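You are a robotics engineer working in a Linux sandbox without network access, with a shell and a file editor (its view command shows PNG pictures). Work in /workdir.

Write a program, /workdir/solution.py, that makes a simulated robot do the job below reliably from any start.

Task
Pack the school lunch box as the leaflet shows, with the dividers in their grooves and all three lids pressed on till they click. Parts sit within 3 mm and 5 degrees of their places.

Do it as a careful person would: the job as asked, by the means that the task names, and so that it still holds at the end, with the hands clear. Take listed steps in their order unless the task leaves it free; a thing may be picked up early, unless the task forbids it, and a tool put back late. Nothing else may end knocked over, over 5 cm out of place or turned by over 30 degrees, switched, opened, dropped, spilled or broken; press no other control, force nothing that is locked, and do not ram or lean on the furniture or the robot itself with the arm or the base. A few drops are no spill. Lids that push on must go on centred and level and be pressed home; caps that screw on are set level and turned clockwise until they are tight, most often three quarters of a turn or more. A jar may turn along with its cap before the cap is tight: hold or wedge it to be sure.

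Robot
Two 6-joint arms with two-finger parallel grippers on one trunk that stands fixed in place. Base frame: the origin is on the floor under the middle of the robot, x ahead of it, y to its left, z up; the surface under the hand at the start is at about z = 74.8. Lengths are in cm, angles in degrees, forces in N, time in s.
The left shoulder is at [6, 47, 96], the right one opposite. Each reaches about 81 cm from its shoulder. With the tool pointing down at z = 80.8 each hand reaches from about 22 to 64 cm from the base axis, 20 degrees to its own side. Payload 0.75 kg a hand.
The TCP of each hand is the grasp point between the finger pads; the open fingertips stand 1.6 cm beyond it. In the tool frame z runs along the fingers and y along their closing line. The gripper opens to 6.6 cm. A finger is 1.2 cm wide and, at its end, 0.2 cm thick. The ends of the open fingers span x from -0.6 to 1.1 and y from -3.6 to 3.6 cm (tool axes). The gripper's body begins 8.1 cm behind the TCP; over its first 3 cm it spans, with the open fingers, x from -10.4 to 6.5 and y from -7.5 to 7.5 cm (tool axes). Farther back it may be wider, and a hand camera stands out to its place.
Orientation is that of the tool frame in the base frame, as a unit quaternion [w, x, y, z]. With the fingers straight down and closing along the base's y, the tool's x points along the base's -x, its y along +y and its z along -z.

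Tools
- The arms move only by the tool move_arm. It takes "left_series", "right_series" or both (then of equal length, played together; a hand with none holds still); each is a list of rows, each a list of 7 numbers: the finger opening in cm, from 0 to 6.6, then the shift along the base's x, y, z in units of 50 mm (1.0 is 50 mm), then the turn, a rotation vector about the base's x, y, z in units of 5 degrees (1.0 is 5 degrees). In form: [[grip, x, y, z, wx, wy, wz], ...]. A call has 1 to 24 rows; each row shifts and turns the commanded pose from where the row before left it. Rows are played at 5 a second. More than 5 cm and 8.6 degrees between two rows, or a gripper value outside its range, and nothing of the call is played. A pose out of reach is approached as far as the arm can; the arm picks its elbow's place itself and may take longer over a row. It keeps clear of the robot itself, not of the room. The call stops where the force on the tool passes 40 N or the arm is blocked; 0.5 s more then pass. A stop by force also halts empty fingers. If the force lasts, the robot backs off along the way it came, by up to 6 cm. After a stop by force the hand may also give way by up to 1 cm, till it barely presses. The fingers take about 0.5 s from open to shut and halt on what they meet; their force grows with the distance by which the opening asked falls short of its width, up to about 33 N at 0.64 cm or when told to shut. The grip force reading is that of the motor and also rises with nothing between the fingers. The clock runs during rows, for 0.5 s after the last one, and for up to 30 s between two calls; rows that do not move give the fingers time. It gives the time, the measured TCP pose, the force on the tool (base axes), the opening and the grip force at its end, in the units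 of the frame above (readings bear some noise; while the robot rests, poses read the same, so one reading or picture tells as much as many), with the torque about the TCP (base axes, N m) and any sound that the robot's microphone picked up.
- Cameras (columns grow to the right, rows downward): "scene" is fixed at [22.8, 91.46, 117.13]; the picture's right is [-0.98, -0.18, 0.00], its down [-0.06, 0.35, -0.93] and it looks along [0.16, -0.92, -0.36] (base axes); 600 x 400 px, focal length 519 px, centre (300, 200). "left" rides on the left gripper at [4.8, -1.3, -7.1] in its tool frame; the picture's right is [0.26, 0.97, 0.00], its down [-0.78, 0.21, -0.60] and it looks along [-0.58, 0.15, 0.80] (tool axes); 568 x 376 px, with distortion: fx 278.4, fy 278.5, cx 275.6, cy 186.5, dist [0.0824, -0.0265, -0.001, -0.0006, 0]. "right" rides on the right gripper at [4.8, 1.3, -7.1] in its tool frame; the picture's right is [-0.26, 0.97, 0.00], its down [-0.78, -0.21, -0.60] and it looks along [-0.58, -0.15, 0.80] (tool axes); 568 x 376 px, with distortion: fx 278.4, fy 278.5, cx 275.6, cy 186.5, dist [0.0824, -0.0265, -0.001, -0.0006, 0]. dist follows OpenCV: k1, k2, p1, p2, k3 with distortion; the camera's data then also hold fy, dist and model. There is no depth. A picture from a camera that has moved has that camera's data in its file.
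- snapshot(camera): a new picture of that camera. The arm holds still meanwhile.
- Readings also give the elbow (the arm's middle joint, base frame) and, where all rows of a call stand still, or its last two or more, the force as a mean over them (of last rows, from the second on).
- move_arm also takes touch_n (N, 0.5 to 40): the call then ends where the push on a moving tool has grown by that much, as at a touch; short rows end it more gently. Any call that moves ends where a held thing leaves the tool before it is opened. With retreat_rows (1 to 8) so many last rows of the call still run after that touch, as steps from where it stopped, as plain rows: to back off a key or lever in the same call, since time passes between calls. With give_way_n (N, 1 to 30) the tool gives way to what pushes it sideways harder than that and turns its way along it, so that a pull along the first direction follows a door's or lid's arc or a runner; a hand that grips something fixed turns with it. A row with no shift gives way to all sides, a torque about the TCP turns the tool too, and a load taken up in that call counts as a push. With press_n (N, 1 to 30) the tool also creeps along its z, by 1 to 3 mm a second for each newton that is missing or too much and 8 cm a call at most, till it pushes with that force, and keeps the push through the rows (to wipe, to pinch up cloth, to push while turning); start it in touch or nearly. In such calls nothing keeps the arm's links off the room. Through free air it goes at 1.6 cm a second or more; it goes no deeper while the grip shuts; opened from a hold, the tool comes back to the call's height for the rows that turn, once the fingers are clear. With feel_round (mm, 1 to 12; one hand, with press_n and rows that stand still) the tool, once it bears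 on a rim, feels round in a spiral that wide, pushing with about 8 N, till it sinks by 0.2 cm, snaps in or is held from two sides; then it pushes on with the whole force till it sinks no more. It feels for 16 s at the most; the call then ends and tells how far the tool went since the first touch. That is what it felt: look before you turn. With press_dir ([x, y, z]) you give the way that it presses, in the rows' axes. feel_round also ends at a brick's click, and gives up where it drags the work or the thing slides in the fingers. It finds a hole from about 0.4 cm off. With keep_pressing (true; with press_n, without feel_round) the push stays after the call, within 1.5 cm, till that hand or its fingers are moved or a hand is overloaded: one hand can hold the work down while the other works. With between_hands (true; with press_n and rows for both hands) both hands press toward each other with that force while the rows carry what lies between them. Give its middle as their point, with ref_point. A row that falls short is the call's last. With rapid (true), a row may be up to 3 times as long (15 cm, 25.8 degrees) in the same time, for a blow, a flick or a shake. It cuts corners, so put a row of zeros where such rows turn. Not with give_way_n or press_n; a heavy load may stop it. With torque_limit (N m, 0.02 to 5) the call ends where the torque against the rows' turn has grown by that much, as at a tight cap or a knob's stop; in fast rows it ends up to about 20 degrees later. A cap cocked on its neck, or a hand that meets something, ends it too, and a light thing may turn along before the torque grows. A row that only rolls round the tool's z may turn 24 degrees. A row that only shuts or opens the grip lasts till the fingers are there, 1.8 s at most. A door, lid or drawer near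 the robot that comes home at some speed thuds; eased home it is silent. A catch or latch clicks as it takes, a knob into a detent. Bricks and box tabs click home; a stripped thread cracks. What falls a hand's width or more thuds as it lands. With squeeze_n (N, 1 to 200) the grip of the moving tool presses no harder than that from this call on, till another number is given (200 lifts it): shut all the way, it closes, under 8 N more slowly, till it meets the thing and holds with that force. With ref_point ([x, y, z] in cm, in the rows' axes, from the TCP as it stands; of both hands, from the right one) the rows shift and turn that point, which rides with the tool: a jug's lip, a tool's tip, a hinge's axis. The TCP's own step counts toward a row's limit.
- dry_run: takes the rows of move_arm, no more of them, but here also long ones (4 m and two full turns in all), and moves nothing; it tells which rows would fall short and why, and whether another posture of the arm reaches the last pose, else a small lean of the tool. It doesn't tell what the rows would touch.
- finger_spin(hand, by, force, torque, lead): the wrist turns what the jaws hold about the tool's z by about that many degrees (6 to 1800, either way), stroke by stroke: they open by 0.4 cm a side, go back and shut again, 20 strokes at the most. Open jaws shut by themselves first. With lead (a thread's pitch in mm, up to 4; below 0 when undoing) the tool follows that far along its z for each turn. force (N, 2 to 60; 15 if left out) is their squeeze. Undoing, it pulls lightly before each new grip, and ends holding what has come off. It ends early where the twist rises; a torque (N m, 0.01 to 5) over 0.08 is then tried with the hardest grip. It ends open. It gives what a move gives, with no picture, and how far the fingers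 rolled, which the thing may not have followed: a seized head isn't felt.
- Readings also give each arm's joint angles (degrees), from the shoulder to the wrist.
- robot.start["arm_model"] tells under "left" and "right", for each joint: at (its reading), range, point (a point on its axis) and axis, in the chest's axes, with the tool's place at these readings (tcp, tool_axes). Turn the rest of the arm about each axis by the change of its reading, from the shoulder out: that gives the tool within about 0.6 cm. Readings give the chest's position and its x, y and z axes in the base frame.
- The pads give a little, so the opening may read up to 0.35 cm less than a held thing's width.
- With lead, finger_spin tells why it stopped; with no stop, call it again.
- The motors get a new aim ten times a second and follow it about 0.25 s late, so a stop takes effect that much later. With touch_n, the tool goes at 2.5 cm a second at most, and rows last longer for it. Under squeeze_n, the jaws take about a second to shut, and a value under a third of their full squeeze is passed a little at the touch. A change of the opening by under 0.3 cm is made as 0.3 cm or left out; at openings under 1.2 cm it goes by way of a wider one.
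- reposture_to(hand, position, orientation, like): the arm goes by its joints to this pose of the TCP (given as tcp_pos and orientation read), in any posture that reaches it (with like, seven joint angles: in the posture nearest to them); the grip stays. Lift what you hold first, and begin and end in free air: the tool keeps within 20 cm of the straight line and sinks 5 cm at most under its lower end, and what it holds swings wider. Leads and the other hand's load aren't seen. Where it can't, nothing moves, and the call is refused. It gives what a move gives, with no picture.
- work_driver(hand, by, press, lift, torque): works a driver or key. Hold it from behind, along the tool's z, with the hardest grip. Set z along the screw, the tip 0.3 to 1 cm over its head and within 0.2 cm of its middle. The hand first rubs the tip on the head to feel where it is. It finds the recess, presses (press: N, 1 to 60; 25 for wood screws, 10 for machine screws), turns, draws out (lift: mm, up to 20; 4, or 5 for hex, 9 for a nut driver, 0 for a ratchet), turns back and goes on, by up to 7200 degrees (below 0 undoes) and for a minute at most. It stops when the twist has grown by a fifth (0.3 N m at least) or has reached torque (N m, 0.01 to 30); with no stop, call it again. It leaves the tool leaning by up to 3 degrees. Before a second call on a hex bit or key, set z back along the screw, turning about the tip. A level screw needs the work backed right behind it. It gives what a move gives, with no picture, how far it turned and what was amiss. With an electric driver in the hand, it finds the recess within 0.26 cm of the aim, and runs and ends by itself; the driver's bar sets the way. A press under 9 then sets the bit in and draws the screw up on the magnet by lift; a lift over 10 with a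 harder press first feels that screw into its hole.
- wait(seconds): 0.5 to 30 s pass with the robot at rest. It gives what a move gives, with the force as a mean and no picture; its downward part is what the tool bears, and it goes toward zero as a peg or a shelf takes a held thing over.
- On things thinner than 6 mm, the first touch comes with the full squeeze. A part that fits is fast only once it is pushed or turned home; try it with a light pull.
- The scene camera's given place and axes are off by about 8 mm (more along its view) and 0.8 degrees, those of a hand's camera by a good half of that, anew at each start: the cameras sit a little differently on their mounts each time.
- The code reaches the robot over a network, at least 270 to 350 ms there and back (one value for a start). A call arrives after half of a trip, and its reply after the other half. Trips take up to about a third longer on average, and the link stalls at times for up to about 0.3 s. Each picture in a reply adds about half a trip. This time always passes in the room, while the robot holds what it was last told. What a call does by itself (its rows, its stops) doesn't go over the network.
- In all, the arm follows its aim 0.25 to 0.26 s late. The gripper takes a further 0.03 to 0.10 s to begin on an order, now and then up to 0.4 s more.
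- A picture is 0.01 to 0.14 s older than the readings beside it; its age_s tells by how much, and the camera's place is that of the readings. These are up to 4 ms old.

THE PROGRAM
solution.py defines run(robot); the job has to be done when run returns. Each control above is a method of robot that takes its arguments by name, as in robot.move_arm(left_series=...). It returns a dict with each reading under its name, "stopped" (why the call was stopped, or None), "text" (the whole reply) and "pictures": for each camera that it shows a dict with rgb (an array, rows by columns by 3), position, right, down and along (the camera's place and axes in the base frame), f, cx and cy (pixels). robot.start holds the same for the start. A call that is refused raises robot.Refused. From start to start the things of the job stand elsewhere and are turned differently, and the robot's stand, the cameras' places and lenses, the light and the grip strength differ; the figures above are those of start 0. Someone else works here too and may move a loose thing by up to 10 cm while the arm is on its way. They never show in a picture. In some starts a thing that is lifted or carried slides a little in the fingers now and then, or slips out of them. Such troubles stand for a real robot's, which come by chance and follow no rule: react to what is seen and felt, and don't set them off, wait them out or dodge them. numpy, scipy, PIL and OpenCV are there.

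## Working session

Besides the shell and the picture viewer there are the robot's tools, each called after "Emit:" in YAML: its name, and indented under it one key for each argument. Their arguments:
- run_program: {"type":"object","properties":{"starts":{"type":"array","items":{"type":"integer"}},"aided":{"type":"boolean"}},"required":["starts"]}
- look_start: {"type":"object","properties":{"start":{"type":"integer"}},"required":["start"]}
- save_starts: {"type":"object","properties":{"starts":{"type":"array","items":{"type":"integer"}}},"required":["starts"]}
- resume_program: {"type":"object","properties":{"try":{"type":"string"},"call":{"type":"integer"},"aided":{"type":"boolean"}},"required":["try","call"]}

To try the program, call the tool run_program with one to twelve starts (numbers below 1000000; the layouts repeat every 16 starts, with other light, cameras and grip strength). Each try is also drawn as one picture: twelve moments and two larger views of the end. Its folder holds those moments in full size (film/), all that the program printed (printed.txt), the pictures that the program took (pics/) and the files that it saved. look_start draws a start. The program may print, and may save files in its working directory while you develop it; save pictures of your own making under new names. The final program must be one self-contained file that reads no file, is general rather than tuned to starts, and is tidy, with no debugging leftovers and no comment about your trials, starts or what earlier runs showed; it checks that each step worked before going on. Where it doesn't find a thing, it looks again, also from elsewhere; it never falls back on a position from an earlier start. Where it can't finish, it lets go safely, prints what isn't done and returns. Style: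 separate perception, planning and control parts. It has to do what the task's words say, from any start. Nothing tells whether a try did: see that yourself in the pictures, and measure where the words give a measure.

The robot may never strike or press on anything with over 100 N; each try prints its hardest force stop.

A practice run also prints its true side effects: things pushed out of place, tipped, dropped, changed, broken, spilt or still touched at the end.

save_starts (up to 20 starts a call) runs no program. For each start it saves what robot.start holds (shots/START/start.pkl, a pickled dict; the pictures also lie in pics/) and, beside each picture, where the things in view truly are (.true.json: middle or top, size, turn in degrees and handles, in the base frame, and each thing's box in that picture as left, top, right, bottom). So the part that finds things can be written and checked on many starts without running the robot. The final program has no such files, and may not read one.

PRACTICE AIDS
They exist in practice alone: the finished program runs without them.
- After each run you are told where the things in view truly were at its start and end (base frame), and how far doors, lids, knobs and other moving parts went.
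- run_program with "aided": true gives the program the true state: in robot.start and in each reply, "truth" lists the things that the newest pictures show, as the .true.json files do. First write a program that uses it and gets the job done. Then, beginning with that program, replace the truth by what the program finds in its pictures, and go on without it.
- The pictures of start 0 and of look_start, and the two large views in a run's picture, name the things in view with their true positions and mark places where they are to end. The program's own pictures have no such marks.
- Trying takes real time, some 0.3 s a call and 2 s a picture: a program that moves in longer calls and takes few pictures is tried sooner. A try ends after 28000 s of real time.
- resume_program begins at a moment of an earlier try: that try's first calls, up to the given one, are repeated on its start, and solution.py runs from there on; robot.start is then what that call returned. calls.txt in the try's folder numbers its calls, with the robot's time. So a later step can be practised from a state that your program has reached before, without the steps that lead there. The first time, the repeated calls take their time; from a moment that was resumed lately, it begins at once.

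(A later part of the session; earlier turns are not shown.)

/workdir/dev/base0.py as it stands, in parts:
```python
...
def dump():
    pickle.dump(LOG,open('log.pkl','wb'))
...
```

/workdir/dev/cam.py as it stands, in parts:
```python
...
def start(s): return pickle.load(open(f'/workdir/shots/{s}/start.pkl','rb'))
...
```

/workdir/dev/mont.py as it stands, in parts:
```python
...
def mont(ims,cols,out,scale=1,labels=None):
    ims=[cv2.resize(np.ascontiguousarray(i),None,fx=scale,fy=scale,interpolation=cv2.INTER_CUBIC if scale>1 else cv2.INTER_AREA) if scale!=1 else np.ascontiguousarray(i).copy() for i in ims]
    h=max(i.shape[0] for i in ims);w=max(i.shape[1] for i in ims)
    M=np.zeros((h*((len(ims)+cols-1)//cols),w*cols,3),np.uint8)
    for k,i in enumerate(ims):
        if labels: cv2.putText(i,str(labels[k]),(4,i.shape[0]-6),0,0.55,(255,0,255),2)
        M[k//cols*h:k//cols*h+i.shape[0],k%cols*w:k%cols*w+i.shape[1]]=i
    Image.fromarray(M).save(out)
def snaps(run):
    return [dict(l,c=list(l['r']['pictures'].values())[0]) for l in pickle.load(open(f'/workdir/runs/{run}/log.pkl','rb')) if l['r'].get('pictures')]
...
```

Emit:
run_program:
  starts: [0,4,9]
  aided: true

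```text
start 0: the program ran to its end; ended at 96 s after 86 calls; force stops 0; side effects: none; picture: runs/006_start0/film.png
truly, at the start (base frame, cm): teal lunch box middle [46.2, 3.8, 77.1], turned -90.0 degrees; long divider middle [34.7, 38.8, 78.0], turned 0.0 degrees; short divider middle [34.4, 24.6, 78.0], turned 0.0 degrees; long divider middle [39.0, 38.8, 78.0], turned 0.0 degrees; short divider middle [38.7, 24.6, 78.0], turned 0.0 degrees; freezer block middle [57.5, -20.4, 76.8], turned 0.0 degrees; sandwich quarter middle [33.2, -6.5, 76.2], turned 9.0 degrees; sandwich quarter middle [35.2, -36.7, 77.4], turned -90.0 degrees; purple snack pot middle [49.0, -16.4, 78.5], turned -90.0 degrees; yellow snack pot middle [49.0, -26.2, 78.5], turned -90.0 degrees; satsuma middle [41.6, -21.9, 78.0], turned -90.0 degrees; chocolate muffin middle [41.6, -30.5, 78.3], turned -90.0 degrees; purple pot lid middle [31.0, -27.2, 76.4], turned 133.0 degrees; yellow pot lid middle [49.0, -36.0, 76.6], turned -90.0 degrees; lunch box lid middle [51.4, 33.8, 78.5], turned -90.0 degrees; grey snack board middle [46.2, -26.2, 75.4], turned -90.0 degrees
truly, at the end (base frame, cm): teal lunch box middle [46.2, 3.8, 77.1], turned -90.0 degrees; long divider middle [34.7, 38.8, 78.0], turned 0.0 degrees; short divider middle [34.4, 24.6, 78.0], turned 0.0 degrees; long divider middle [39.0, 38.8, 78.0], turned 0.0 degrees; short divider middle [38.7, 24.6, 78.0], turned 0.0 degrees; freezer block middle [57.5, -20.4, 76.8], turned 0.0 degrees; sandwich quarter middle [33.2, -6.5, 76.2], turned 9.0 degrees; sandwich quarter middle [35.2, -36.7, 77.4], turned -90.0 degrees; purple snack pot middle [49.0, -16.4, 78.5], turned -90.0 degrees; yellow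 snack pot middle [49.0, -26.2, 78.5], turned -90.0 degrees; satsuma middle [41.6, -21.9, 78.0], turned -90.0 degrees; chocolate muffin middle [41.6, -30.5, 78.3], turned -90.0 degrees; purple pot lid middle [31.0, -27.2, 76.4], turned 133.0 degrees; yellow pot lid middle [49.0, -36.0, 76.6], turned -90.0 degrees; lunch box lid middle [51.4, 33.8, 78.5], turned -90.0 degrees; white draining board middle [46.2, 33.8, 76.0], turned -90.0 degrees
[-1.18  1.52  0.23] F [11.0, 15.6, 0.4] g 6.61 None []
right t 58.9 cmd [31.3  -2.18 99.96] err [-0.01 -0.15  0.29] [0.54 0.25 0.68] F [-9.3, -18.7, -5.9] g 6.61 None []
right t 60.6 cmd [33.3  -4.18 99.96] err [-0.01  0.22 -1.19] [-1.43  0.86 -0.11] F [12.3, 21.0, 3.1] g 6.61 None []
right t 61.9 cmd [31.3  -2.18 99.96] err [ 0.06 -0.15  0.26] [0.35 0.1  0.54] F [-8.8, -20.9, -7.8] g 6.61 None []
right t 63.6 cmd [29.3  -0.18 99.96] err [ 0.09 -0.21  0.31] [ 0.11 -0.18  0.56] F [-7.8, -19.2, -5.4] g 6.61 None []
right t 64.8 cmd [31.3  -2.18 99.96] err [-0.01  0.11 -1.38] [-1.5   0.64  0.15] F [9.9, 23.8, 4.4] g 6.61 None []
right t 67.6 cmd [ 41.24  -9.79 100.37] err [-0.1  -0.01 -0.42] [-0.2   1.42  0.03] F [-11.2, -10.7, -7.5] g 6.61 None []
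right t 70.2 cmd [31.49 -4.92 93.55] err [ 0.04  0.15 -0.81] [-0.83  1.16  0.45] F [7.4, 15.2, 0.0] g 6.61 None []
right t 72.0 cmd [33.23 -2.22 90.15] err [-0.11 -0.42  0.3 ] [0.36 0.13 0.37] F [-6.1, -15.6, 0.3] g 6.61 None []
right t 74.9 cmd [44.83 -5.32 96.  ] err [-0.32 -0.11  0.07] [0.19 1.05 0.02] F [-19.2, -17.4, -5.3] g 6.61 None []
right t 76.5 cmd [46.83 -7.32 96.  ] err [-0.21 -0.06  0.08] [-0.17  1.38 -0.1 ] F [-22.7, -17.9, -6.9] g 6.61 None []
right t 77.6 cmd [44.83 -5.32 96.  ] err [ 0.13  0.01 -0.93] [-0.46  1.94  0.68] F [14.4, 13.8, 4.7] g 6.61 None []
right t 79.2 cmd [42.83 -3.32 96.  ] err [ 0.06  0.12 -1.77] [-0.97  2.36  0.58] F [19.1, 21.1, 3.5] g 6.61 None []
right t 80.3 cmd [44.83 -5.32 96.  ] err [-0.17  0.1  -1.44] [-0.91  2.24 -0.1 ] F [-9.0, -8.3, -8.0] g 6.61 None []
right t 82.5 cmd [37.33 -4.46 99.88] err [ 0.02  0.08 -2.26] [-1.33  2.35  0.52] F [-0.7, -0.9, -8.6] g 6.61 None []
right t 84.5 cmd [43.47 -5.04 94.85] err [-0.32  0.24  0.46] [0.24 0.71 0.03] F [4.3, 5.6, 6.3] g 6.61 None []
right t 87.9 cmd [29.92  4.41 92.94] err [ 0.1  -0.32  0.14] [-0.15 -0.08  0.87] F [-6.8, -24.2, -2.9] g 6.61 None []
right t 89.7 cmd [34.95  3.24 91.59] err [-0.12 -0.03 -0.35] [-0.31 -0.12  0.02] F [4.2, 12.3, 2.9] g 6.61 None []
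right t 91.3 cmd [36.95  1.24 91.59] err [-0.31  0.   -1.98] [-1.62  0.68 -0.21] F [11.4, 22.1, -1.7] g 6.61 None []
right t 92.3 cmd [34.95  3.24 91.59] err [-0.24 -0.26  0.02] [-0.02 -0.12  0.8 ] F [-8.6, -21.7, -2.4] g 6.61 None []
right t 94.0 cmd [32.95  5.24 91.59] err [-0.1  -0.15  0.03] [-0.41 -0.4   0.82] F [-8.8, -26.0, -3.5] g 6.61 None []
right t 95.1 cmd [34.95  3.24 91.59] err [-0.35 -0.02 -2.  ] [-1.87  0.37  0.02] F [10.0, 26.1, -2.1] g 6.61 None []

start 4: the program ran to its end; ended at 93 s after 86 calls; force stops 0; side effects: none; picture: runs/006_start4/film.png
truly, at the start (base frame, cm): teal lunch box middle [46.2, 3.8, 77.1], turned -90.0 degrees; long divider middle [34.1, 40.5, 78.0], turned 1.0 degrees; short divider middle [34.2, 26.3, 78.0], turned 1.0 degrees; long divider middle [38.4, 40.6, 78.0], turned 1.0 degrees; short divider middle [38.5, 26.4, 78.0], turned 1.0 degrees; freezer block middle [57.5, -20.4, 76.8], turned 0.0 degrees; sandwich quarter middle [35.2, -15.7, 77.4], turned -90.0 degrees; sandwich quarter middle [35.2, -36.7, 77.4], turned -90.0 degrees; purple snack pot middle [49.0, -16.4, 78.5], turned -90.0 degrees; yellow snack pot middle [49.0, -26.2, 78.5], turned -90.0 degrees; satsuma middle [32.8, -26.1, 78.0], turned 17.0 degrees; chocolate muffin middle [32.7, -7.7, 77.1], turned 171.0 degrees; purple pot lid middle [57.5, -36.0, 76.6], turned -90.0 degrees; yellow pot lid middle [49.0, -36.0, 76.6], turned -90.0 degrees; lunch box lid middle [51.0, 35.9, 78.5], turned -89.0 degrees; grey snack board middle [46.2, -26.2, 75.4], turned -90.0 degrees
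truly, at the end (base frame, cm): teal lunch box middle [46.2, 3.8, 77.1], turned -90.0 degrees; long divider middle [34.1, 40.5, 78.0], turned 1.0 degrees; short divider middle [34.2, 26.3, 78.0], turned 1.0 degrees; long divider middle [38.4, 40.6, 78.0], turned 1.0 degrees; short divider middle [38.5, 26.4, 78.0], turned 1.0 degrees; freezer block middle [57.5, -20.4, 76.8], turned 0.0 degrees; sandwich quarter middle [35.2, -15.7, 77.4], turned -90.0 degrees; sandwich quarter middle [35.2, -36.7, 77.4], turned -90.0 degrees; purple snack pot middle [49.0, -16.4, 78.5], turned -90.0 degrees; yellow snack pot middle [49.0, -26.2, 78.5], turned -90.0 degrees; satsuma middle [32.8, -26.1, 78.0], turned 17.0 degrees; chocolate muffin middle [32.7, -7.7, 77.1], turned 171.0 degrees; purple pot lid middle [57.5, -36.0, 76.6], turned -90.0 degrees; yellow pot lid middle [49.0, -36.0, 76.6], turned -90.0 degrees; lunch box lid middle [51.0, 35.9, 78.5], turned -89.0 degrees; white draining board middle [45.8, 35.8, 76.0], turned -89.0 degrees
  0.33] F [10.5, 14.7, 0.9] g 6.61 None []
right t 57.8 cmd [31.3  -2.18 99.96] err [-0.12 -0.3  -0.01] [ 0.42 -0.12  0.32] F [-8.3, -17.0, -5.7] g 6.61 None []
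right t 59.5 cmd [33.3  -4.18 99.96] err [-0.08  0.08 -1.6 ] [-1.12  0.94  0.17] F [11.5, 20.1, 3.3] g 6.61 None []
right t 60.7 cmd [31.3  -2.18 99.96] err [ 0.01 -0.45 -0.06] [0.25 0.19 0.2 ] F [-8.5, -18.4, -6.9] g 6.61 None []
right t 62.2 cmd [29.3  -0.18 99.96] err [-0.04 -0.25 -0.04] [ 0.11 -0.18  0.56] F [-8.1, -20.4, -6.1] g 6.61 None []
right t 63.3 cmd [31.3  -2.18 99.96] err [-0.16  0.17 -1.57] [-1.64  0.86 -0.1 ] F [10.3, 22.5, 3.3] g 6.61 None []
right t 65.9 cmd [ 41.24  -9.79 100.37] err [-0.19 -0.26 -0.4 ] [-0.19  1.43 -0.06] F [-11.3, -8.9, -5.6] g 6.61 None []
right t 68.4 cmd [31.49 -4.92 93.55] err [ 0.05 -0.34 -0.91] [-0.85  0.93  0.31] F [7.2, 12.9, -0.2] g 6.61 None []
right t 70.1 cmd [33.23 -2.22 90.15] err [-0.27 -0.68  0.09] [ 0.17 -0.02  0.31] F [-5.3, -14.6, -0.8] g 6.61 None []
right t 73.0 cmd [44.83 -5.32 96.  ] err [-0.26 -0.35 -0.11] [-0.06  0.99  0.01] F [-17.7, -17.3, -5.3] g 6.61 None []
right t 74.4 cmd [46.83 -7.32 96.  ] err [-0.22 -0.18  0.05] [-0.25  1.45  0.07] F [-20.2, -15.6, -6.0] g 6.61 None []
right t 75.5 cmd [44.83 -5.32 96.  ] err [ 0.17 -0.22 -1.11] [-0.59  2.28  0.72] F [15.9, 14.0, 4.9] g 6.61 None []
right t 77.2 cmd [42.83 -3.32 96.  ] err [ 0.06 -0.32 -1.84] [-1.06  2.31  0.41] F [14.0, 14.1, -0.5] g 6.61 None []
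right t 78.3 cmd [44.83 -5.32 96.  ] err [-0.16 -0.24 -1.17] [-0.77  2.08 -0.28] F [-9.4, -9.0, -6.1] g 6.61 None []
right t 80.4 cmd [37.33 -4.46 99.88] err [ 0.12 -0.23 -2.08] [-1.39  2.19  0.56] F [0.3, -0.3, -8.6] g 6.61 None []
right t 82.3 cmd [43.47 -5.04 94.85] err [-0.25 -0.36  0.29] [-0.05  0.92  0.04] F [1.2, 0.8, 5.8] g 6.61 None []
right t 85.8 cmd [29.92  4.41 92.94] err [ 0.07 -0.45 -0.17] [-0.32 -0.08  0.59] F [-5.1, -21.7, -1.8] g 6.61 None []
right t 87.5 cmd [34.95  3.24 91.59] err [-0.19 -0.29 -1.06] [-0.7  -0.03  0.17] F [6.1, 13.8, 1.5] g 6.61 None []
right t 89.0 cmd [36.95  1.24 91.59] err [-0.13 -0.35 -2.08] [-1.81  0.65  0.09] F [9.7, 21.0, -0.4] g 6.61 None []
right t 90.1 cmd [34.95  3.24 91.59] err [ 0.07 -0.44 -0.22] [-0.02  0.01  0.79] F [-7.5, -19.5, -2.2] g 6.61 None []
right t 91.5 cmd [32.95  5.24 91.59] err [-0.06 -0.28 -0.27] [-0.5  -0.04  0.68] F [-8.4, -23.7, -1.9] g 6.61 None []
right t 92.6 cmd [34.95  3.24 91.59] err [-0.4  -0.15 -2.14] [-2.15  0.35  0.19] F [8.9, 23.0, -1.1] g 6.61 None []

start 9: the program ran to its end; ended at 99 s after 86 calls; force stops 0; side effects: none; picture: runs/006_start9/film.png
truly, at the start (base frame, cm): teal lunch box middle [46.2, -6.2, 77.1], turned -90.0 degrees; long divider middle [34.3, 30.8, 78.0], turned -1.0 degrees; short divider middle [33.8, 16.7, 78.0], turned -1.0 degrees; long divider middle [38.6, 30.8, 78.0], turned -1.0 degrees; short divider middle [38.1, 16.6, 78.0], turned -1.0 degrees; freezer block middle [57.5, -30.4, 76.8], turned 0.0 degrees; sandwich quarter middle [31.7, -18.5, 76.2], turned -126.0 degrees; sandwich quarter middle [33.1, -48.3, 77.4], turned -120.0 degrees; purple snack pot middle [29.4, -38.6, 77.9], turned 74.0 degrees; yellow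 snack pot middle [49.0, -36.2, 78.5], turned -90.0 degrees; satsuma middle [33.3, -30.9, 78.0], turned -174.0 degrees; chocolate muffin middle [41.6, -40.5, 78.3], turned -90.0 degrees; purple pot lid middle [57.5, -46.0, 76.6], turned -90.0 degrees; yellow pot lid middle [49.0, -46.0, 76.6], turned -90.0 degrees; lunch box lid middle [50.9, 25.6, 78.5], turned -91.0 degrees; white draining board middle [45.7, 25.7, 76.0], turned -91.0 degrees
truly, at the end (base frame, cm): teal lunch box middle [46.2, -6.2, 77.1], turned -90.0 degrees; long divider middle [34.3, 30.8, 78.0], turned -1.0 degrees; short divider middle [33.8, 16.7, 78.0], turned -1.0 degrees; long divider middle [38.6, 30.8, 78.0], turned -1.0 degrees; short divider middle [38.1, 16.6, 78.0], turned -1.0 degrees; freezer block middle [57.5, -30.4, 76.8], turned 0.0 degrees; sandwich quarter middle [31.7, -18.5, 76.2], turned -126.0 degrees; sandwich quarter middle [33.1, -48.3, 77.4], turned -120.0 degrees; purple snack pot middle [29.4, -38.6, 77.9], turned 74.0 degrees; yellow snack pot middle [49.0, -36.2, 78.5], turned -90.0 degrees; satsuma middle [33.3, -30.9, 78.0], turned -174.0 degrees; chocolate muffin middle [41.6, -40.5, 78.3], turned -90.0 degrees; purple pot lid middle [57.5, -46.0, 76.6], turned -90.0 degrees; yellow pot lid middle [49.0, -46.0, 76.6], turned -90.0 degrees; lunch box lid middle [50.9, 25.6, 78.5], turned -91.0 degrees; white draining board middle [45.7, 25.7, 76.0], turned -91.0 degrees
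  1.57 -0.4 ] F [9.2, 12.1, -2.0] g 6.6 None []
right t 58.6 cmd [38.56 -7.5  96.21] err [-0.35 -0.17 -0.17] [-0.36 -0.45  0.38] F [-11.5, -14.9, -5.2] g 6.6 None []
right t 60.2 cmd [40.56 -9.5  96.21] err [-0.17  0.12 -0.13] [-0.48 -0.04 -0.38] F [2.7, 3.3, 2.8] g 6.6 None []
right t 61.2 cmd [38.56 -7.5  96.21] err [-0.15 -0.15 -0.1 ] [-0.25 -0.1   0.04] F [-12.3, -15.9, -4.3] g 6.6 None []
right t 62.9 cmd [36.56 -5.5  96.21] err [-0.29 -0.17 -0.15] [-0.03 -0.31  0.25] F [-11.8, -18.5, -5.5] g 6.6 None []
right t 63.9 cmd [38.56 -7.5  96.21] err [-0.18  0.27 -0.38] [-0.35  0.02 -0.42] F [5.3, 6.8, 5.4] g 6.6 None []
right t 66.0 cmd [32.07 -2.14 96.05] err [-0.32 -0.15 -1.39] [-1.68  0.96  0.13] F [7.0, 19.4, 1.1] g 6.6 None []
right t 69.5 cmd [ 41.43 -23.61  97.44] err [-0.36 -0.27  0.11] [0.58 0.85 0.14] F [-11.7, -4.7, -5.0] g 6.6 None []
right t 71.8 cmd [ 42.21 -13.24 101.52] err [-0.44 -0.59  0.05] [ 0.17  1.32 -0.33] F [-14.6, -13.6, -8.1] g 6.6 None []
right t 75.2 cmd [35.61 -8.31 97.56] err [ 0.06 -0.07 -1.22] [-1.04  0.85  0.14] F [10.1, 14.5, 2.4] g 6.6 None []
right t 76.9 cmd [ 37.61 -10.31  97.56] err [-0.04  0.24 -1.37] [-1.17  0.73 -0.22] F [11.9, 15.3, 0.9] g 6.6 None []
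right t 77.9 cmd [35.61 -8.31 97.56] err [ 0.06 -0.15 -0.71] [-0.34  0.73  0.33] F [-7.0, -9.2, -6.1] g 6.6 None []
right t 79.8 cmd [33.61 -6.31 97.56] err [ 0.06 -0.2  -0.26] [ 0.28 -0.    0.11] F [-9.6, -15.4, -5.3] g 6.6 None []
right t 81.0 cmd [35.61 -8.31 97.56] err [-0.13  0.32 -1.1 ] [-0.93  0.4  -0.21] F [8.9, 14.5, 4.0] g 6.6 None []
right t 83.4 cmd [ 38.43 -18.04  93.98] err [-0.16  0.03 -0.88] [-0.67  1.62  0.23] F [10.6, 10.3, -0.4] g 6.6 None []
right t 85.7 cmd [35.39 -9.08 98.24] err [-0.14 -0.68 -0.1 ] [ 0.3  -0.01  0.26] F [-9.2, -13.4, -4.2] g 6.6 None []
right t 88.8 cmd [ 42.95 -16.35  98.25] err [-0.33 -0.13  0.05] [ 0.15  1.14 -0.11] F [-14.5, -9.0, -5.1] g 6.6 None []
right t 92.8 cmd [39.89 -2.91 92.84] err [-0.29 -0.44 -0.29] [-0.21 -0.3   0.43] F [-10.9, -18.5, -3.6] g 6.6 None []
right t 94.5 cmd [41.89 -4.91 92.84] err [-0.56 -0.26 -2.11] [-1.69  1.01 -0.24] F [15.1, 19.9, 1.2] g 6.6 None []
right t 95.8 cmd [39.89 -2.91 92.84] err [-0.42 -0.47 -0.4 ] [-0.42 -0.18  0.29] F [-10.7, -18.7, -2.3] g 6.6 None []
right t 97.5 cmd [37.89 -0.91 92.84] err [-0.39 -0.52 -0.37] [-0.57 -0.53  0.42] F [-11.2, -22.1, -3.9] g 6.6 None []
right t 98.6 cmd [39.89 -2.91 92.84] err [-0.69 -0.5  -2.13] [-2.08  0.57 -0.14] F [14.3, 21.3, 1.2] g 6.6 None []
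```

```bash
cd /workdir; ls runs
```

```text
002_start1
003_start0
004_start1
005_start0
006_start0
006_start4
006_start9
```

```bash
cd /workdir; mkdir -p src; cat > src/a_geometry.py <<'EOF'
"""Pack the school lunch box as its leaflet shows.

Lengths are in cm, angles in degrees, forces in N. A pose is a 4 x 4 matrix.
The file has five parts: geometry, the arms' kinematics, perception, planning
and control; the job itself comes last.
"""
import itertools

import cv2
import numpy as np
from scipy.ndimage import map_coordinates
from scipy.spatial import ConvexHull

# =============================================================================
# Geometry
# =============================================================================
DEG = np.pi / 180
X, Y, Z = np.eye(3)


def turn(vector):
    """Rotation matrix of a rotation vector in degrees."""
    return cv2.Rodrigues(np.asarray(vector, float) * DEG)[0]


def turn_vector(rotation):
    """Rotation vector, in degrees, of a rotation matrix."""
    r = rotation
    v = np.array([r[2, 1] - r[1, 2], r[0, 2] - r[2, 0], r[1, 0] - r[0, 1]]) / 2
    sine, cosine = np.linalg.norm(v), (np.trace(r) - 1) / 2
    if sine < 1e-7 and cosine < 0:
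        return cv2.Rodrigues(np.ascontiguousarray(r))[0].ravel() / DEG
    return v / DEG * (np.arctan2(sine, cosine) / sine if sine > 1e-12 else 1.0)


def pose(position=(0, 0, 0), rotation=None):
    result = np.eye(4)
    result[:3, 3] = position
    if rotation is not None:
        result[:3, :3] = rotation
    return result


def flat_pose(x, y, z, yaw=0.0):
    return pose((x, y, z), turn(Z * yaw))


def inverse(t):
    return pose(-t[:3, :3].T @ t[:3, 3], t[:3, :3].T)


def apply(t, points):
    return np.asarray(points, float) @ t[:3, :3].T + t[:3, 3]


def nudge(step):
    """The pose of a six-vector: a shift and a rotation vector."""
    return pose(step[:3], turn(step[3:]))


def step_of(t):
    """The inverse of nudge."""
    return np.r_[t[:3, 3], turn_vector(t[:3, :3])]


def shifted(t, shift):
    return pose(t[:3, 3] + shift, t[:3, :3])


def between(a, b, share):
    """The pose that share of the way from a to b."""
    rotation = turn(share * turn_vector(b[:3, :3] @ a[:3, :3].T)) @ a[:3, :3]
    return pose(a[:3, 3] + share * (b[:3, 3] - a[:3, 3]), rotation)


def gap(a, b):
    """Distance and angle between two poses."""
    step = step_of(inverse(a) @ b)
    return np.linalg.norm(step[:3]), np.linalg.norm(step[3:])


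def yaw_of(t):
    return np.arctan2(t[1, 0], t[0, 0]) / DEG


def tilt_of(t):
    return np.arccos(np.clip(t[2, 2], -1, 1)) / DEG


def wrap(angle, period=360.0):
    return (angle + period / 2) % period - period / 2


def quaternion_matrix(q):
    w, x, y, z = np.asarray(q, float) / np.linalg.norm(q)
    return np.array([
        [1 - 2 * (y * y + z * z), 2 * (x * y - w * z), 2 * (x * z + w * y)],
        [2 * (x * y + w * z), 1 - 2 * (x * x + z * z), 2 * (y * z - w * x)],
        [2 * (x * z - w * y), 2 * (y * z + w * x), 1 - 2 * (x * x + y * y)]])


class Solid:
    """A convex body, given by its corners."""

    def __init__(self, *corner_sets):
        hull = ConvexHull(np.vstack(corner_sets))
        self.corners = hull.points[hull.vertices]
        self.planes = np.unique(np.round(hull.equations, 4), axis=0)

    def depth(self, points):
        """How deep points lie inside; below zero, how far outside at least."""
        return -(points @ self.planes[:, :3].T + self.planes[:, 3]).max(-1)

    def entry(self, origin, directions):
        """Where rays enter, in lengths of their direction; inf for a miss."""
        speed = directions @ self.planes[:, :3].T
        room = -(self.planes[:, :3] @ origin + self.planes[:, 3])
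        at = room / np.where(np.abs(speed) < 1e-9, 1e-9, speed)
        enter = np.where(speed < -1e-9, at, 0.0).max(-1)
        leave = np.where(speed >= -1e-9, at, np.inf).min(-1)
        return np.where(np.maximum(enter, 0) < leave, enter, np.inf)


def ring(radius, z, count=40):
    angle = np.arange(count) * 2 * np.pi / count
    return np.c_[radius * np.cos(angle), radius * np.sin(angle), np.full(count, z)]


def oblong(half_x, half_y, z, radius=0.0):
    """A level rectangle about the z axis, with rounded corners."""
    points = []
    for quarter, (sx, sy) in enumerate([(1, 1), (-1, 1), (-1, -1), (1, -1)]):
        angle = (quarter * 90 + np.linspace(0, 90, 4 if radius else 1)) * DEG
        points += [(sx * (half_x - radius) + radius * np.cos(a),
                    sy * (half_y - radius) + radius * np.sin(a), z) for a in angle]
    return np.array(points)


def block(xs, ys, zs):
    return Solid(list(itertools.product(xs, ys, zs)))


def lathe(*profile):
    """A convex solid of revolution from (radius, z) pairs."""
    return Solid(*[ring(radius, z) for radius, z in profile])


EOF
cat > dev/core1.py <<'EOF'
import sys
exec(open('/workdir/src/a_geometry.py').read())
class Picture:
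    def __init__(self, data):
        self.rgb = np.asarray(data["rgb"])[..., :3].astype(np.float32)
        self.focal = np.array([data["f"], data.get("fy", data["f"])], float)
        self.centre = np.array([data["cx"], data["cy"]], float) - 0.5
        self.lens = np.array(data.get("dist", np.zeros(5)), float)
        u, _, vt = np.linalg.svd(np.stack([data["right"], data["down"], data["along"]], 1))
        self.given = pose(data["position"], u @ vt)
        self.masks = {}
        self.smooth = cv2.GaussianBlur(self.rgb, (0, 0), 0.8)
    def pixels(self, points):
        flat = points[..., :2] / np.maximum(points[..., 2:], 0.05)
        x, y = flat[..., 0], flat[..., 1]
        k1, k2, p1, p2, _ = self.lens
        r2 = np.minimum(x * x + y * y, 2.5)
        gain = 1 + k1 * r2 + k2 * r2 * r2
        bent = np.stack([x * gain + 2 * p1 * x * y + p2 * (r2 + 2 * x * x),
                         y * gain + 2 * p2 * x * y + p1 * (r2 + 2 * y * y)], -1)
        return bent * self.focal + self.centre
    def rays(self, pixels):
        pixels = np.asarray(pixels, float)
        flat = (pixels - self.centre) / self.focal
        for _ in range(4):
            rays = np.concatenate([flat, np.ones_like(flat[..., :1])], -1)
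            flat = flat + (pixels - self.pixels(rays)) / self.focal / 1.04
        return np.concatenate([flat, np.ones_like(flat[..., :1])], -1)
    def mask(self, colour):
        if colour not in self.masks:
            self.masks[colour] = COLOURS[colour](self.smooth).astype(np.float32)
        return self.masks[colour]
def sample(image, pixels):
    return map_coordinates(image, [pixels[..., 1], pixels[..., 0]], order=1, mode="nearest")
def teal(x):
    r,g,b=x[...,0],x[...,1],x[...,2]
    return ((np.minimum(g,b*1.15)-r)/(g+12)>0.2)&(b<g*1.35)&(g>18)
def dark(x): return (x.max(2)<100)&(x.max(2)-x.min(2)<14+.15*x.max(2))
COLOURS={'teal':teal,'dark':dark}
def hidden(rays, depths, screens):
    result = np.zeros(rays.shape[:-1], bool)
    for to_screen, solids in screens:
        origin, directions = to_screen[:3, 3], rays @ to_screen[:3, :3].T
        for solid in solids: result |= solid.entry(origin, directions) < depths
    return result
def outline(picture, solids, seen_at, screens, spacing=4.0):
    points, tangents = [], []
    for solid in solids:
        corners = apply(seen_at, solid.corners)
        flat = corners[:, :2] / np.maximum(corners[:, 2:], 0.5)
        order = cv2.convexHull(flat.astype(np.float32), returnPoints=False).ravel()
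        a, b = order, np.roll(order, -1)
        keep=(corners[a,2]>0.5)&(corners[b,2]>0.5); a,b=a[keep],b[keep]
        if not len(a): continue
        lengths = np.linalg.norm(flat[a] - flat[b], axis=1) * picture.focal[0]
        ends = np.cumsum(lengths)
        at = np.arange(spacing / 2, ends[-1], spacing)
        edge = np.searchsorted(ends, at)
        share = 1 - (ends[edge] - at) / lengths[edge]
        a, b = a[edge], b[edge]
        share = share * corners[a, 2] / (share * corners[a, 2] + (1 - share) * corners[b, 2])
        along = solid.corners[b] - solid.corners[a]
        points.append(solid.corners[a] + share[:, None] * along); tangents.append(along)
    if not points: return np.zeros((0,3)),np.zeros((0,2)),np.zeros((0,2))
    return visible(picture,np.vstack(points),np.vstack(tangents),solids,seen_at,screens)
def visible(picture,points,tangents,solids,seen_at,screens,margin=4):
    seen = apply(seen_at, points)
    pixels = picture.pixels(seen)
    along = picture.pixels(apply(seen_at, points + 1e-3 * tangents)) - pixels
    normals = np.c_[along[:, 1], -along[:, 0]] / (np.linalg.norm(along, axis=1, keepdims=True)+1e-12)
    size = np.array(picture.rgb.shape[1::-1])
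    keep = ((pixels > 3) & (pixels < size - 4)).all(1)
    points, seen, pixels, normals = points[keep], seen[keep], pixels[keep], normals[keep]
    outside = picture.rays(pixels[:, None] + normals[:, None] * np.array([0.7, 3])[:, None])
    keep = ~hidden(outside, np.inf, [(inverse(seen_at), solids)]).any(1)
    points, seen, pixels, normals = points[keep], seen[keep], pixels[keep], normals[keep]
    around = picture.rays(pixels[:, None] + margin*np.array([[1, 0], [-1, 0], [0, 1], [0, -1]]))
    keep = ~hidden(around, seen[:, 2:] - 0.15, screens).any(1)
    return points[keep], pixels[keep], normals[keep]
def find_edges(picture, colour, pixels, normals, reach):
    offsets = np.arange(-reach - 3, reach + 3.01)
    inside = sample(picture.mask(colour), pixels[:, None] + normals[:, None] * offsets[:, None])
    count = len(offsets) - 6
    drop = sum(inside[:, k:k + count] - inside[:, 6 - k:6 - k + count] for k in range(3)) / 3
    best = np.argmax(drop - 0.3 * np.abs(offsets[3:-3]) / reach, 1)
    found = drop[np.arange(len(best)), best] > 0.55
    edge = offsets[3:-3][best]
    across = np.arange(-3, 3.01, 0.5)
    tangents = np.c_[-normals[:, 1], normals[:, 0]]
    for _ in range(2):
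        spots = (pixels[:, None, None] + (normals[:, None] * (edge[:, None] + across)[..., None])[:, :, None]
                 + tangents[:, None, None] * np.array([-1.2, 0, 1.2])[:, None])
        shades = np.stack([sample(picture.rgb[..., c], spots).mean(2) for c in range(3)], -1)
        near, far = shades[:, 1:4].mean(1), shades[:, -4:-1].mean(1)
        contrast = (near - far)[:, None]
        cover = ((shades - far[:, None]) * contrast).sum(-1) / ((contrast ** 2).sum(-1) + 1e-6)
        edge = edge + np.clip(np.clip(cover, 0, 1)[:, 2:-2].sum(1) / 2 - 2.25, -1, 1)
    return found, edge
def jac(picture,seen_at,points,normals):
    base=picture.pixels(apply(seen_at,points))
    return np.stack([((picture.pixels(apply(seen_at@nudge(e*1e-3),points))-base)*normals).sum(1)*1e3 for e in np.eye(6)],1)
def fit(picture,colour,sampler,prior,cov,reaches=(24,16,10,6,4,3,3),noise=0.5,start=None):
    info=np.linalg.inv(cov); step=np.zeros(6) if start is None else start.copy()
    for reach in reaches:
        T=prior@nudge(step); points,pixels,normals=sampler(T)
        found,edge=find_edges(picture,colour,pixels,normals,reach)
        n=len(points); points,pixels,normals,edge=points[found],pixels[found],normals[found],edge[found]
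        J=jac(picture,T,points,normals); d=np.zeros(6); scale=max(reach/4,noise*1.5)
        for k in range(6):
            e=edge-J@d; sc=scale*(3 if k<2 else 1); w=1/(1+(e/sc)**2)**2/(scale**2)*0.3
            H=J.T@(J*w[:,None]); d=np.linalg.solve(H+info,J.T@(w*edge)-info@step)
        step=step_of(nudge(step)@nudge(d))
    return dict(step=step,T=prior@nudge(step),H=H,n=n,good=int((np.abs(e)<1.5).sum()),e=e,points=points,uv=pixels+normals*edge[:,None],normals=normals)
def mount(side):
    s=1 if side=='left' else -1
    r=np.array([.2565*s,.9665,0]);a=np.array([-.5762,.1530*s,.8028]);a/=np.linalg.norm(a);r-=a*(r@a);r/=np.linalg.norm(r)
    return pose([4.8,-1.3*s,-7.05],np.stack([r,np.cross(a,r),a],1))
FL=np.array([[.96,0,1.6],[-.07,0,1.6],[-1.57,.38,-3],[.96,.07,1.6],[1.91,1.96,-3]])
def finger_lines(w):
    P=[];Tn=[]
    for sg in (1,-1):
        V=FL.copy(); V[:,1]=sg*(V[:,1]+w/2)
        for a,b,ts in [(0,1,np.linspace(.25,.75,8)),(1,2,np.linspace(.05,.8,24)),(4,3,np.linspace(.45,.95,20))]:
            P.append(V[a]+ts[:,None]*(V[b]-V[a])); Tn.append(np.tile((V[b]-V[a])*-sg,(len(ts),1)))
    return np.vstack(P),np.vstack(Tn)
def fingers(w):
    out=[]
    for sg in (1,-1):
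        for V in ([[.96,0,1.6],[-.07,0,1.6],[.96,.07,1.6],[-.07,.07,1.6],[-2.39,.59,-5.5],[2.45,.5,-5.5],[2.1,2.35,-3.9],[-1.9,2.35,-3.9]],
                  list(itertools.product([-2,3.05],[.1,2.9],[-5.15,-7.5]))+[[2.1,2.9,-4.3],[2.1,.1,-4.3]]):
            V=np.array(V,float); V[:,1]=sg*(V[:,1]+w/2); out.append(Solid(V))
    return out
def calib(pics,side,w=6.61):
    P,Tn=finger_lines(w); prior=inverse(mount(side)); cov=np.diag(np.r_[.4,.4,.55,.3,.3,.3]**2)
    out=[fit(p,'dark',lambda T:visible(p,P,Tn,[],T,[]),prior,cov,(30,20,12,6,4,3,3)) for p in pics]
    return out
def boxsolids(d=(10.7,7.7,4.6,11.2,8.2,3.6,.5)):
    a,b,h,fa,fb,fz,r=d
    return [Solid(oblong(b,a,h,r),oblong(b,a,0.15,r),oblong(b-.15,a-.15,0,r)),Solid(oblong(fb,fa,fz,.1),oblong(fb,fa,fz-.2,.1))]
EOF
cat > dev/t3.py <<'EOF'
import sys; sys.path.insert(0,'/workdir/dev')
from core1 import *; from mont import *
from scipy.optimize import least_squares
np.set_printoptions(precision=2,suppress=True,linewidth=200,sign=' ')
res=[];ims=[]
for run in ['006_start0','006_start4','006_start9','004_start1']:
    S=snaps(run)
    if run[:3]=='004': S=S[:10]
    for side in ('left','right'):
        Q=[s for s in S if s['side']==side]; 
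        if not Q: continue
        pics=[Picture(s['c']) for s in Q]
        c=calib(pics,side); st=np.array([k['step'] for k in c if k['good']>80]); print(run,side,len(st),np.median(st,0),st.std(0))
        tool_in_cam=inverse(mount(side))@nudge(np.median(st,0))
        for s,p in zip(Q,pics):
            b=[t for t in s['r']['truth'] if t['name']=='teal lunch box'][0]; B=flat_pose(*b['centre'][:2],74.8,b['yaw']+90)
            last=s['last']; tool=pose(last[side+'_tcp_pos'],quaternion_matrix(last[side+'_orientation']))
            scr=[(inverse(tool_in_cam),fingers(6.61))]; sol=boxsolids()
            f=fit(p,'teal',lambda T:outline(p,sol,T,scr),tool_in_cam@inverse(tool)@B,np.diag(np.r_[1.5,1.5,1.5,3,3,3]**2),(40,30,20,12,6,4,3,3))
            res.append(dict(run=run,side=side,pic=p,f=f,B=B,tool=tool,tic=tool_in_cam,q=last[side+'_joint angles'],tag=s['tag'],F=last[side+'_ft_force']))
            im=s['c']['rgb'].copy()
            for q,e in zip(f['uv'],f['e']): cv2.circle(im,tuple(np.round(q).astype(int)),1,(255,0,0) if abs(e)>1 else (255,255,0),-1)
            ims.append(im)
print([ (r['f']['good'],r['f']['n']) for r in res][::4])
pickle.dump(res,open('/workdir/view/res3.pkl','wb'))
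S=snaps('004_start1'); ex=[]
for i in (18,20,29):
    p=Picture(S[i]['c']); side=S[i]['side']; tic=calib([Picture(S[0 if side=='left' else 27]['c'])],side)[0]['T']
    uv=np.stack(np.meshgrid(np.arange(568),np.arange(376)),-1).astype(float)
    h=hidden(p.rays(uv),np.inf,[(inverse(tic),fingers(S[i]['last'][side+'_gripper_width']))])
    im=S[i]['c']['rgb'].copy(); im[h,0]=im[h,0]//2+100; ex.append(im)
mont([ims[i] for i in (0,8,20,30,44,62)]+ex,3,'/workdir/view/a.png')
EOF
time python3 dev/t3.py
```

```text
006_start0 left 17 [-0.33 -0.17 -0.02 -0.13 -0.1   0.14] [ 0.    0.    0.01  0.02  0.01  0.01]
006_start0 right 18 [-0.26 -0.11  0.14 -0.1  -0.1   0.13] [ 0.    0.    0.    0.02  0.01  0.02]
006_start4 left 17 [-0.27  0.02 -0.14 -0.09 -0.05  0.07] [ 0.    0.    0.01  0.02  0.01  0.02]
006_start4 right 18 [ 0.38 -0.01 -0.45 -0.12  0.03  0.21] [ 0.    0.    0.01  0.03  0.03  0.03]
006_start9 left 18 [-0.68  0.11  0.58 -0.03 -0.01  0.18] [ 0.    0.    0.01  0.02  0.02  0.02]
006_start9 right 18 [ 0.13  0.03 -0.08  0.13 -0.06 -0.12] [ 0.    0.    0.    0.02  0.02  0.01]
004_start1 left 10 [-0.5   0.44  0.32 -0.05 -0.07 -0.08] [ 0.01  0.01  0.02  0.03  0.03  0.04]
[(134, 153), (156, 161), (103, 132), (132, 143), (156, 156), (113, 140), (181, 182), (175, 182), (161, 177), (113, 150), (143, 166), (125, 125), (159, 163), (76, 152), (123, 144), (175, 176), (178, 179), (161, 175), (120, 144), (108, 133), (116, 141), (144, 151), (133, 139), (145, 152), (139, 158), (142, 164), (162, 162), (216, 217), (182, 183), (87, 87)]
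real	0m16.132s
user	0m13.243s
sys	0m2.579s
```

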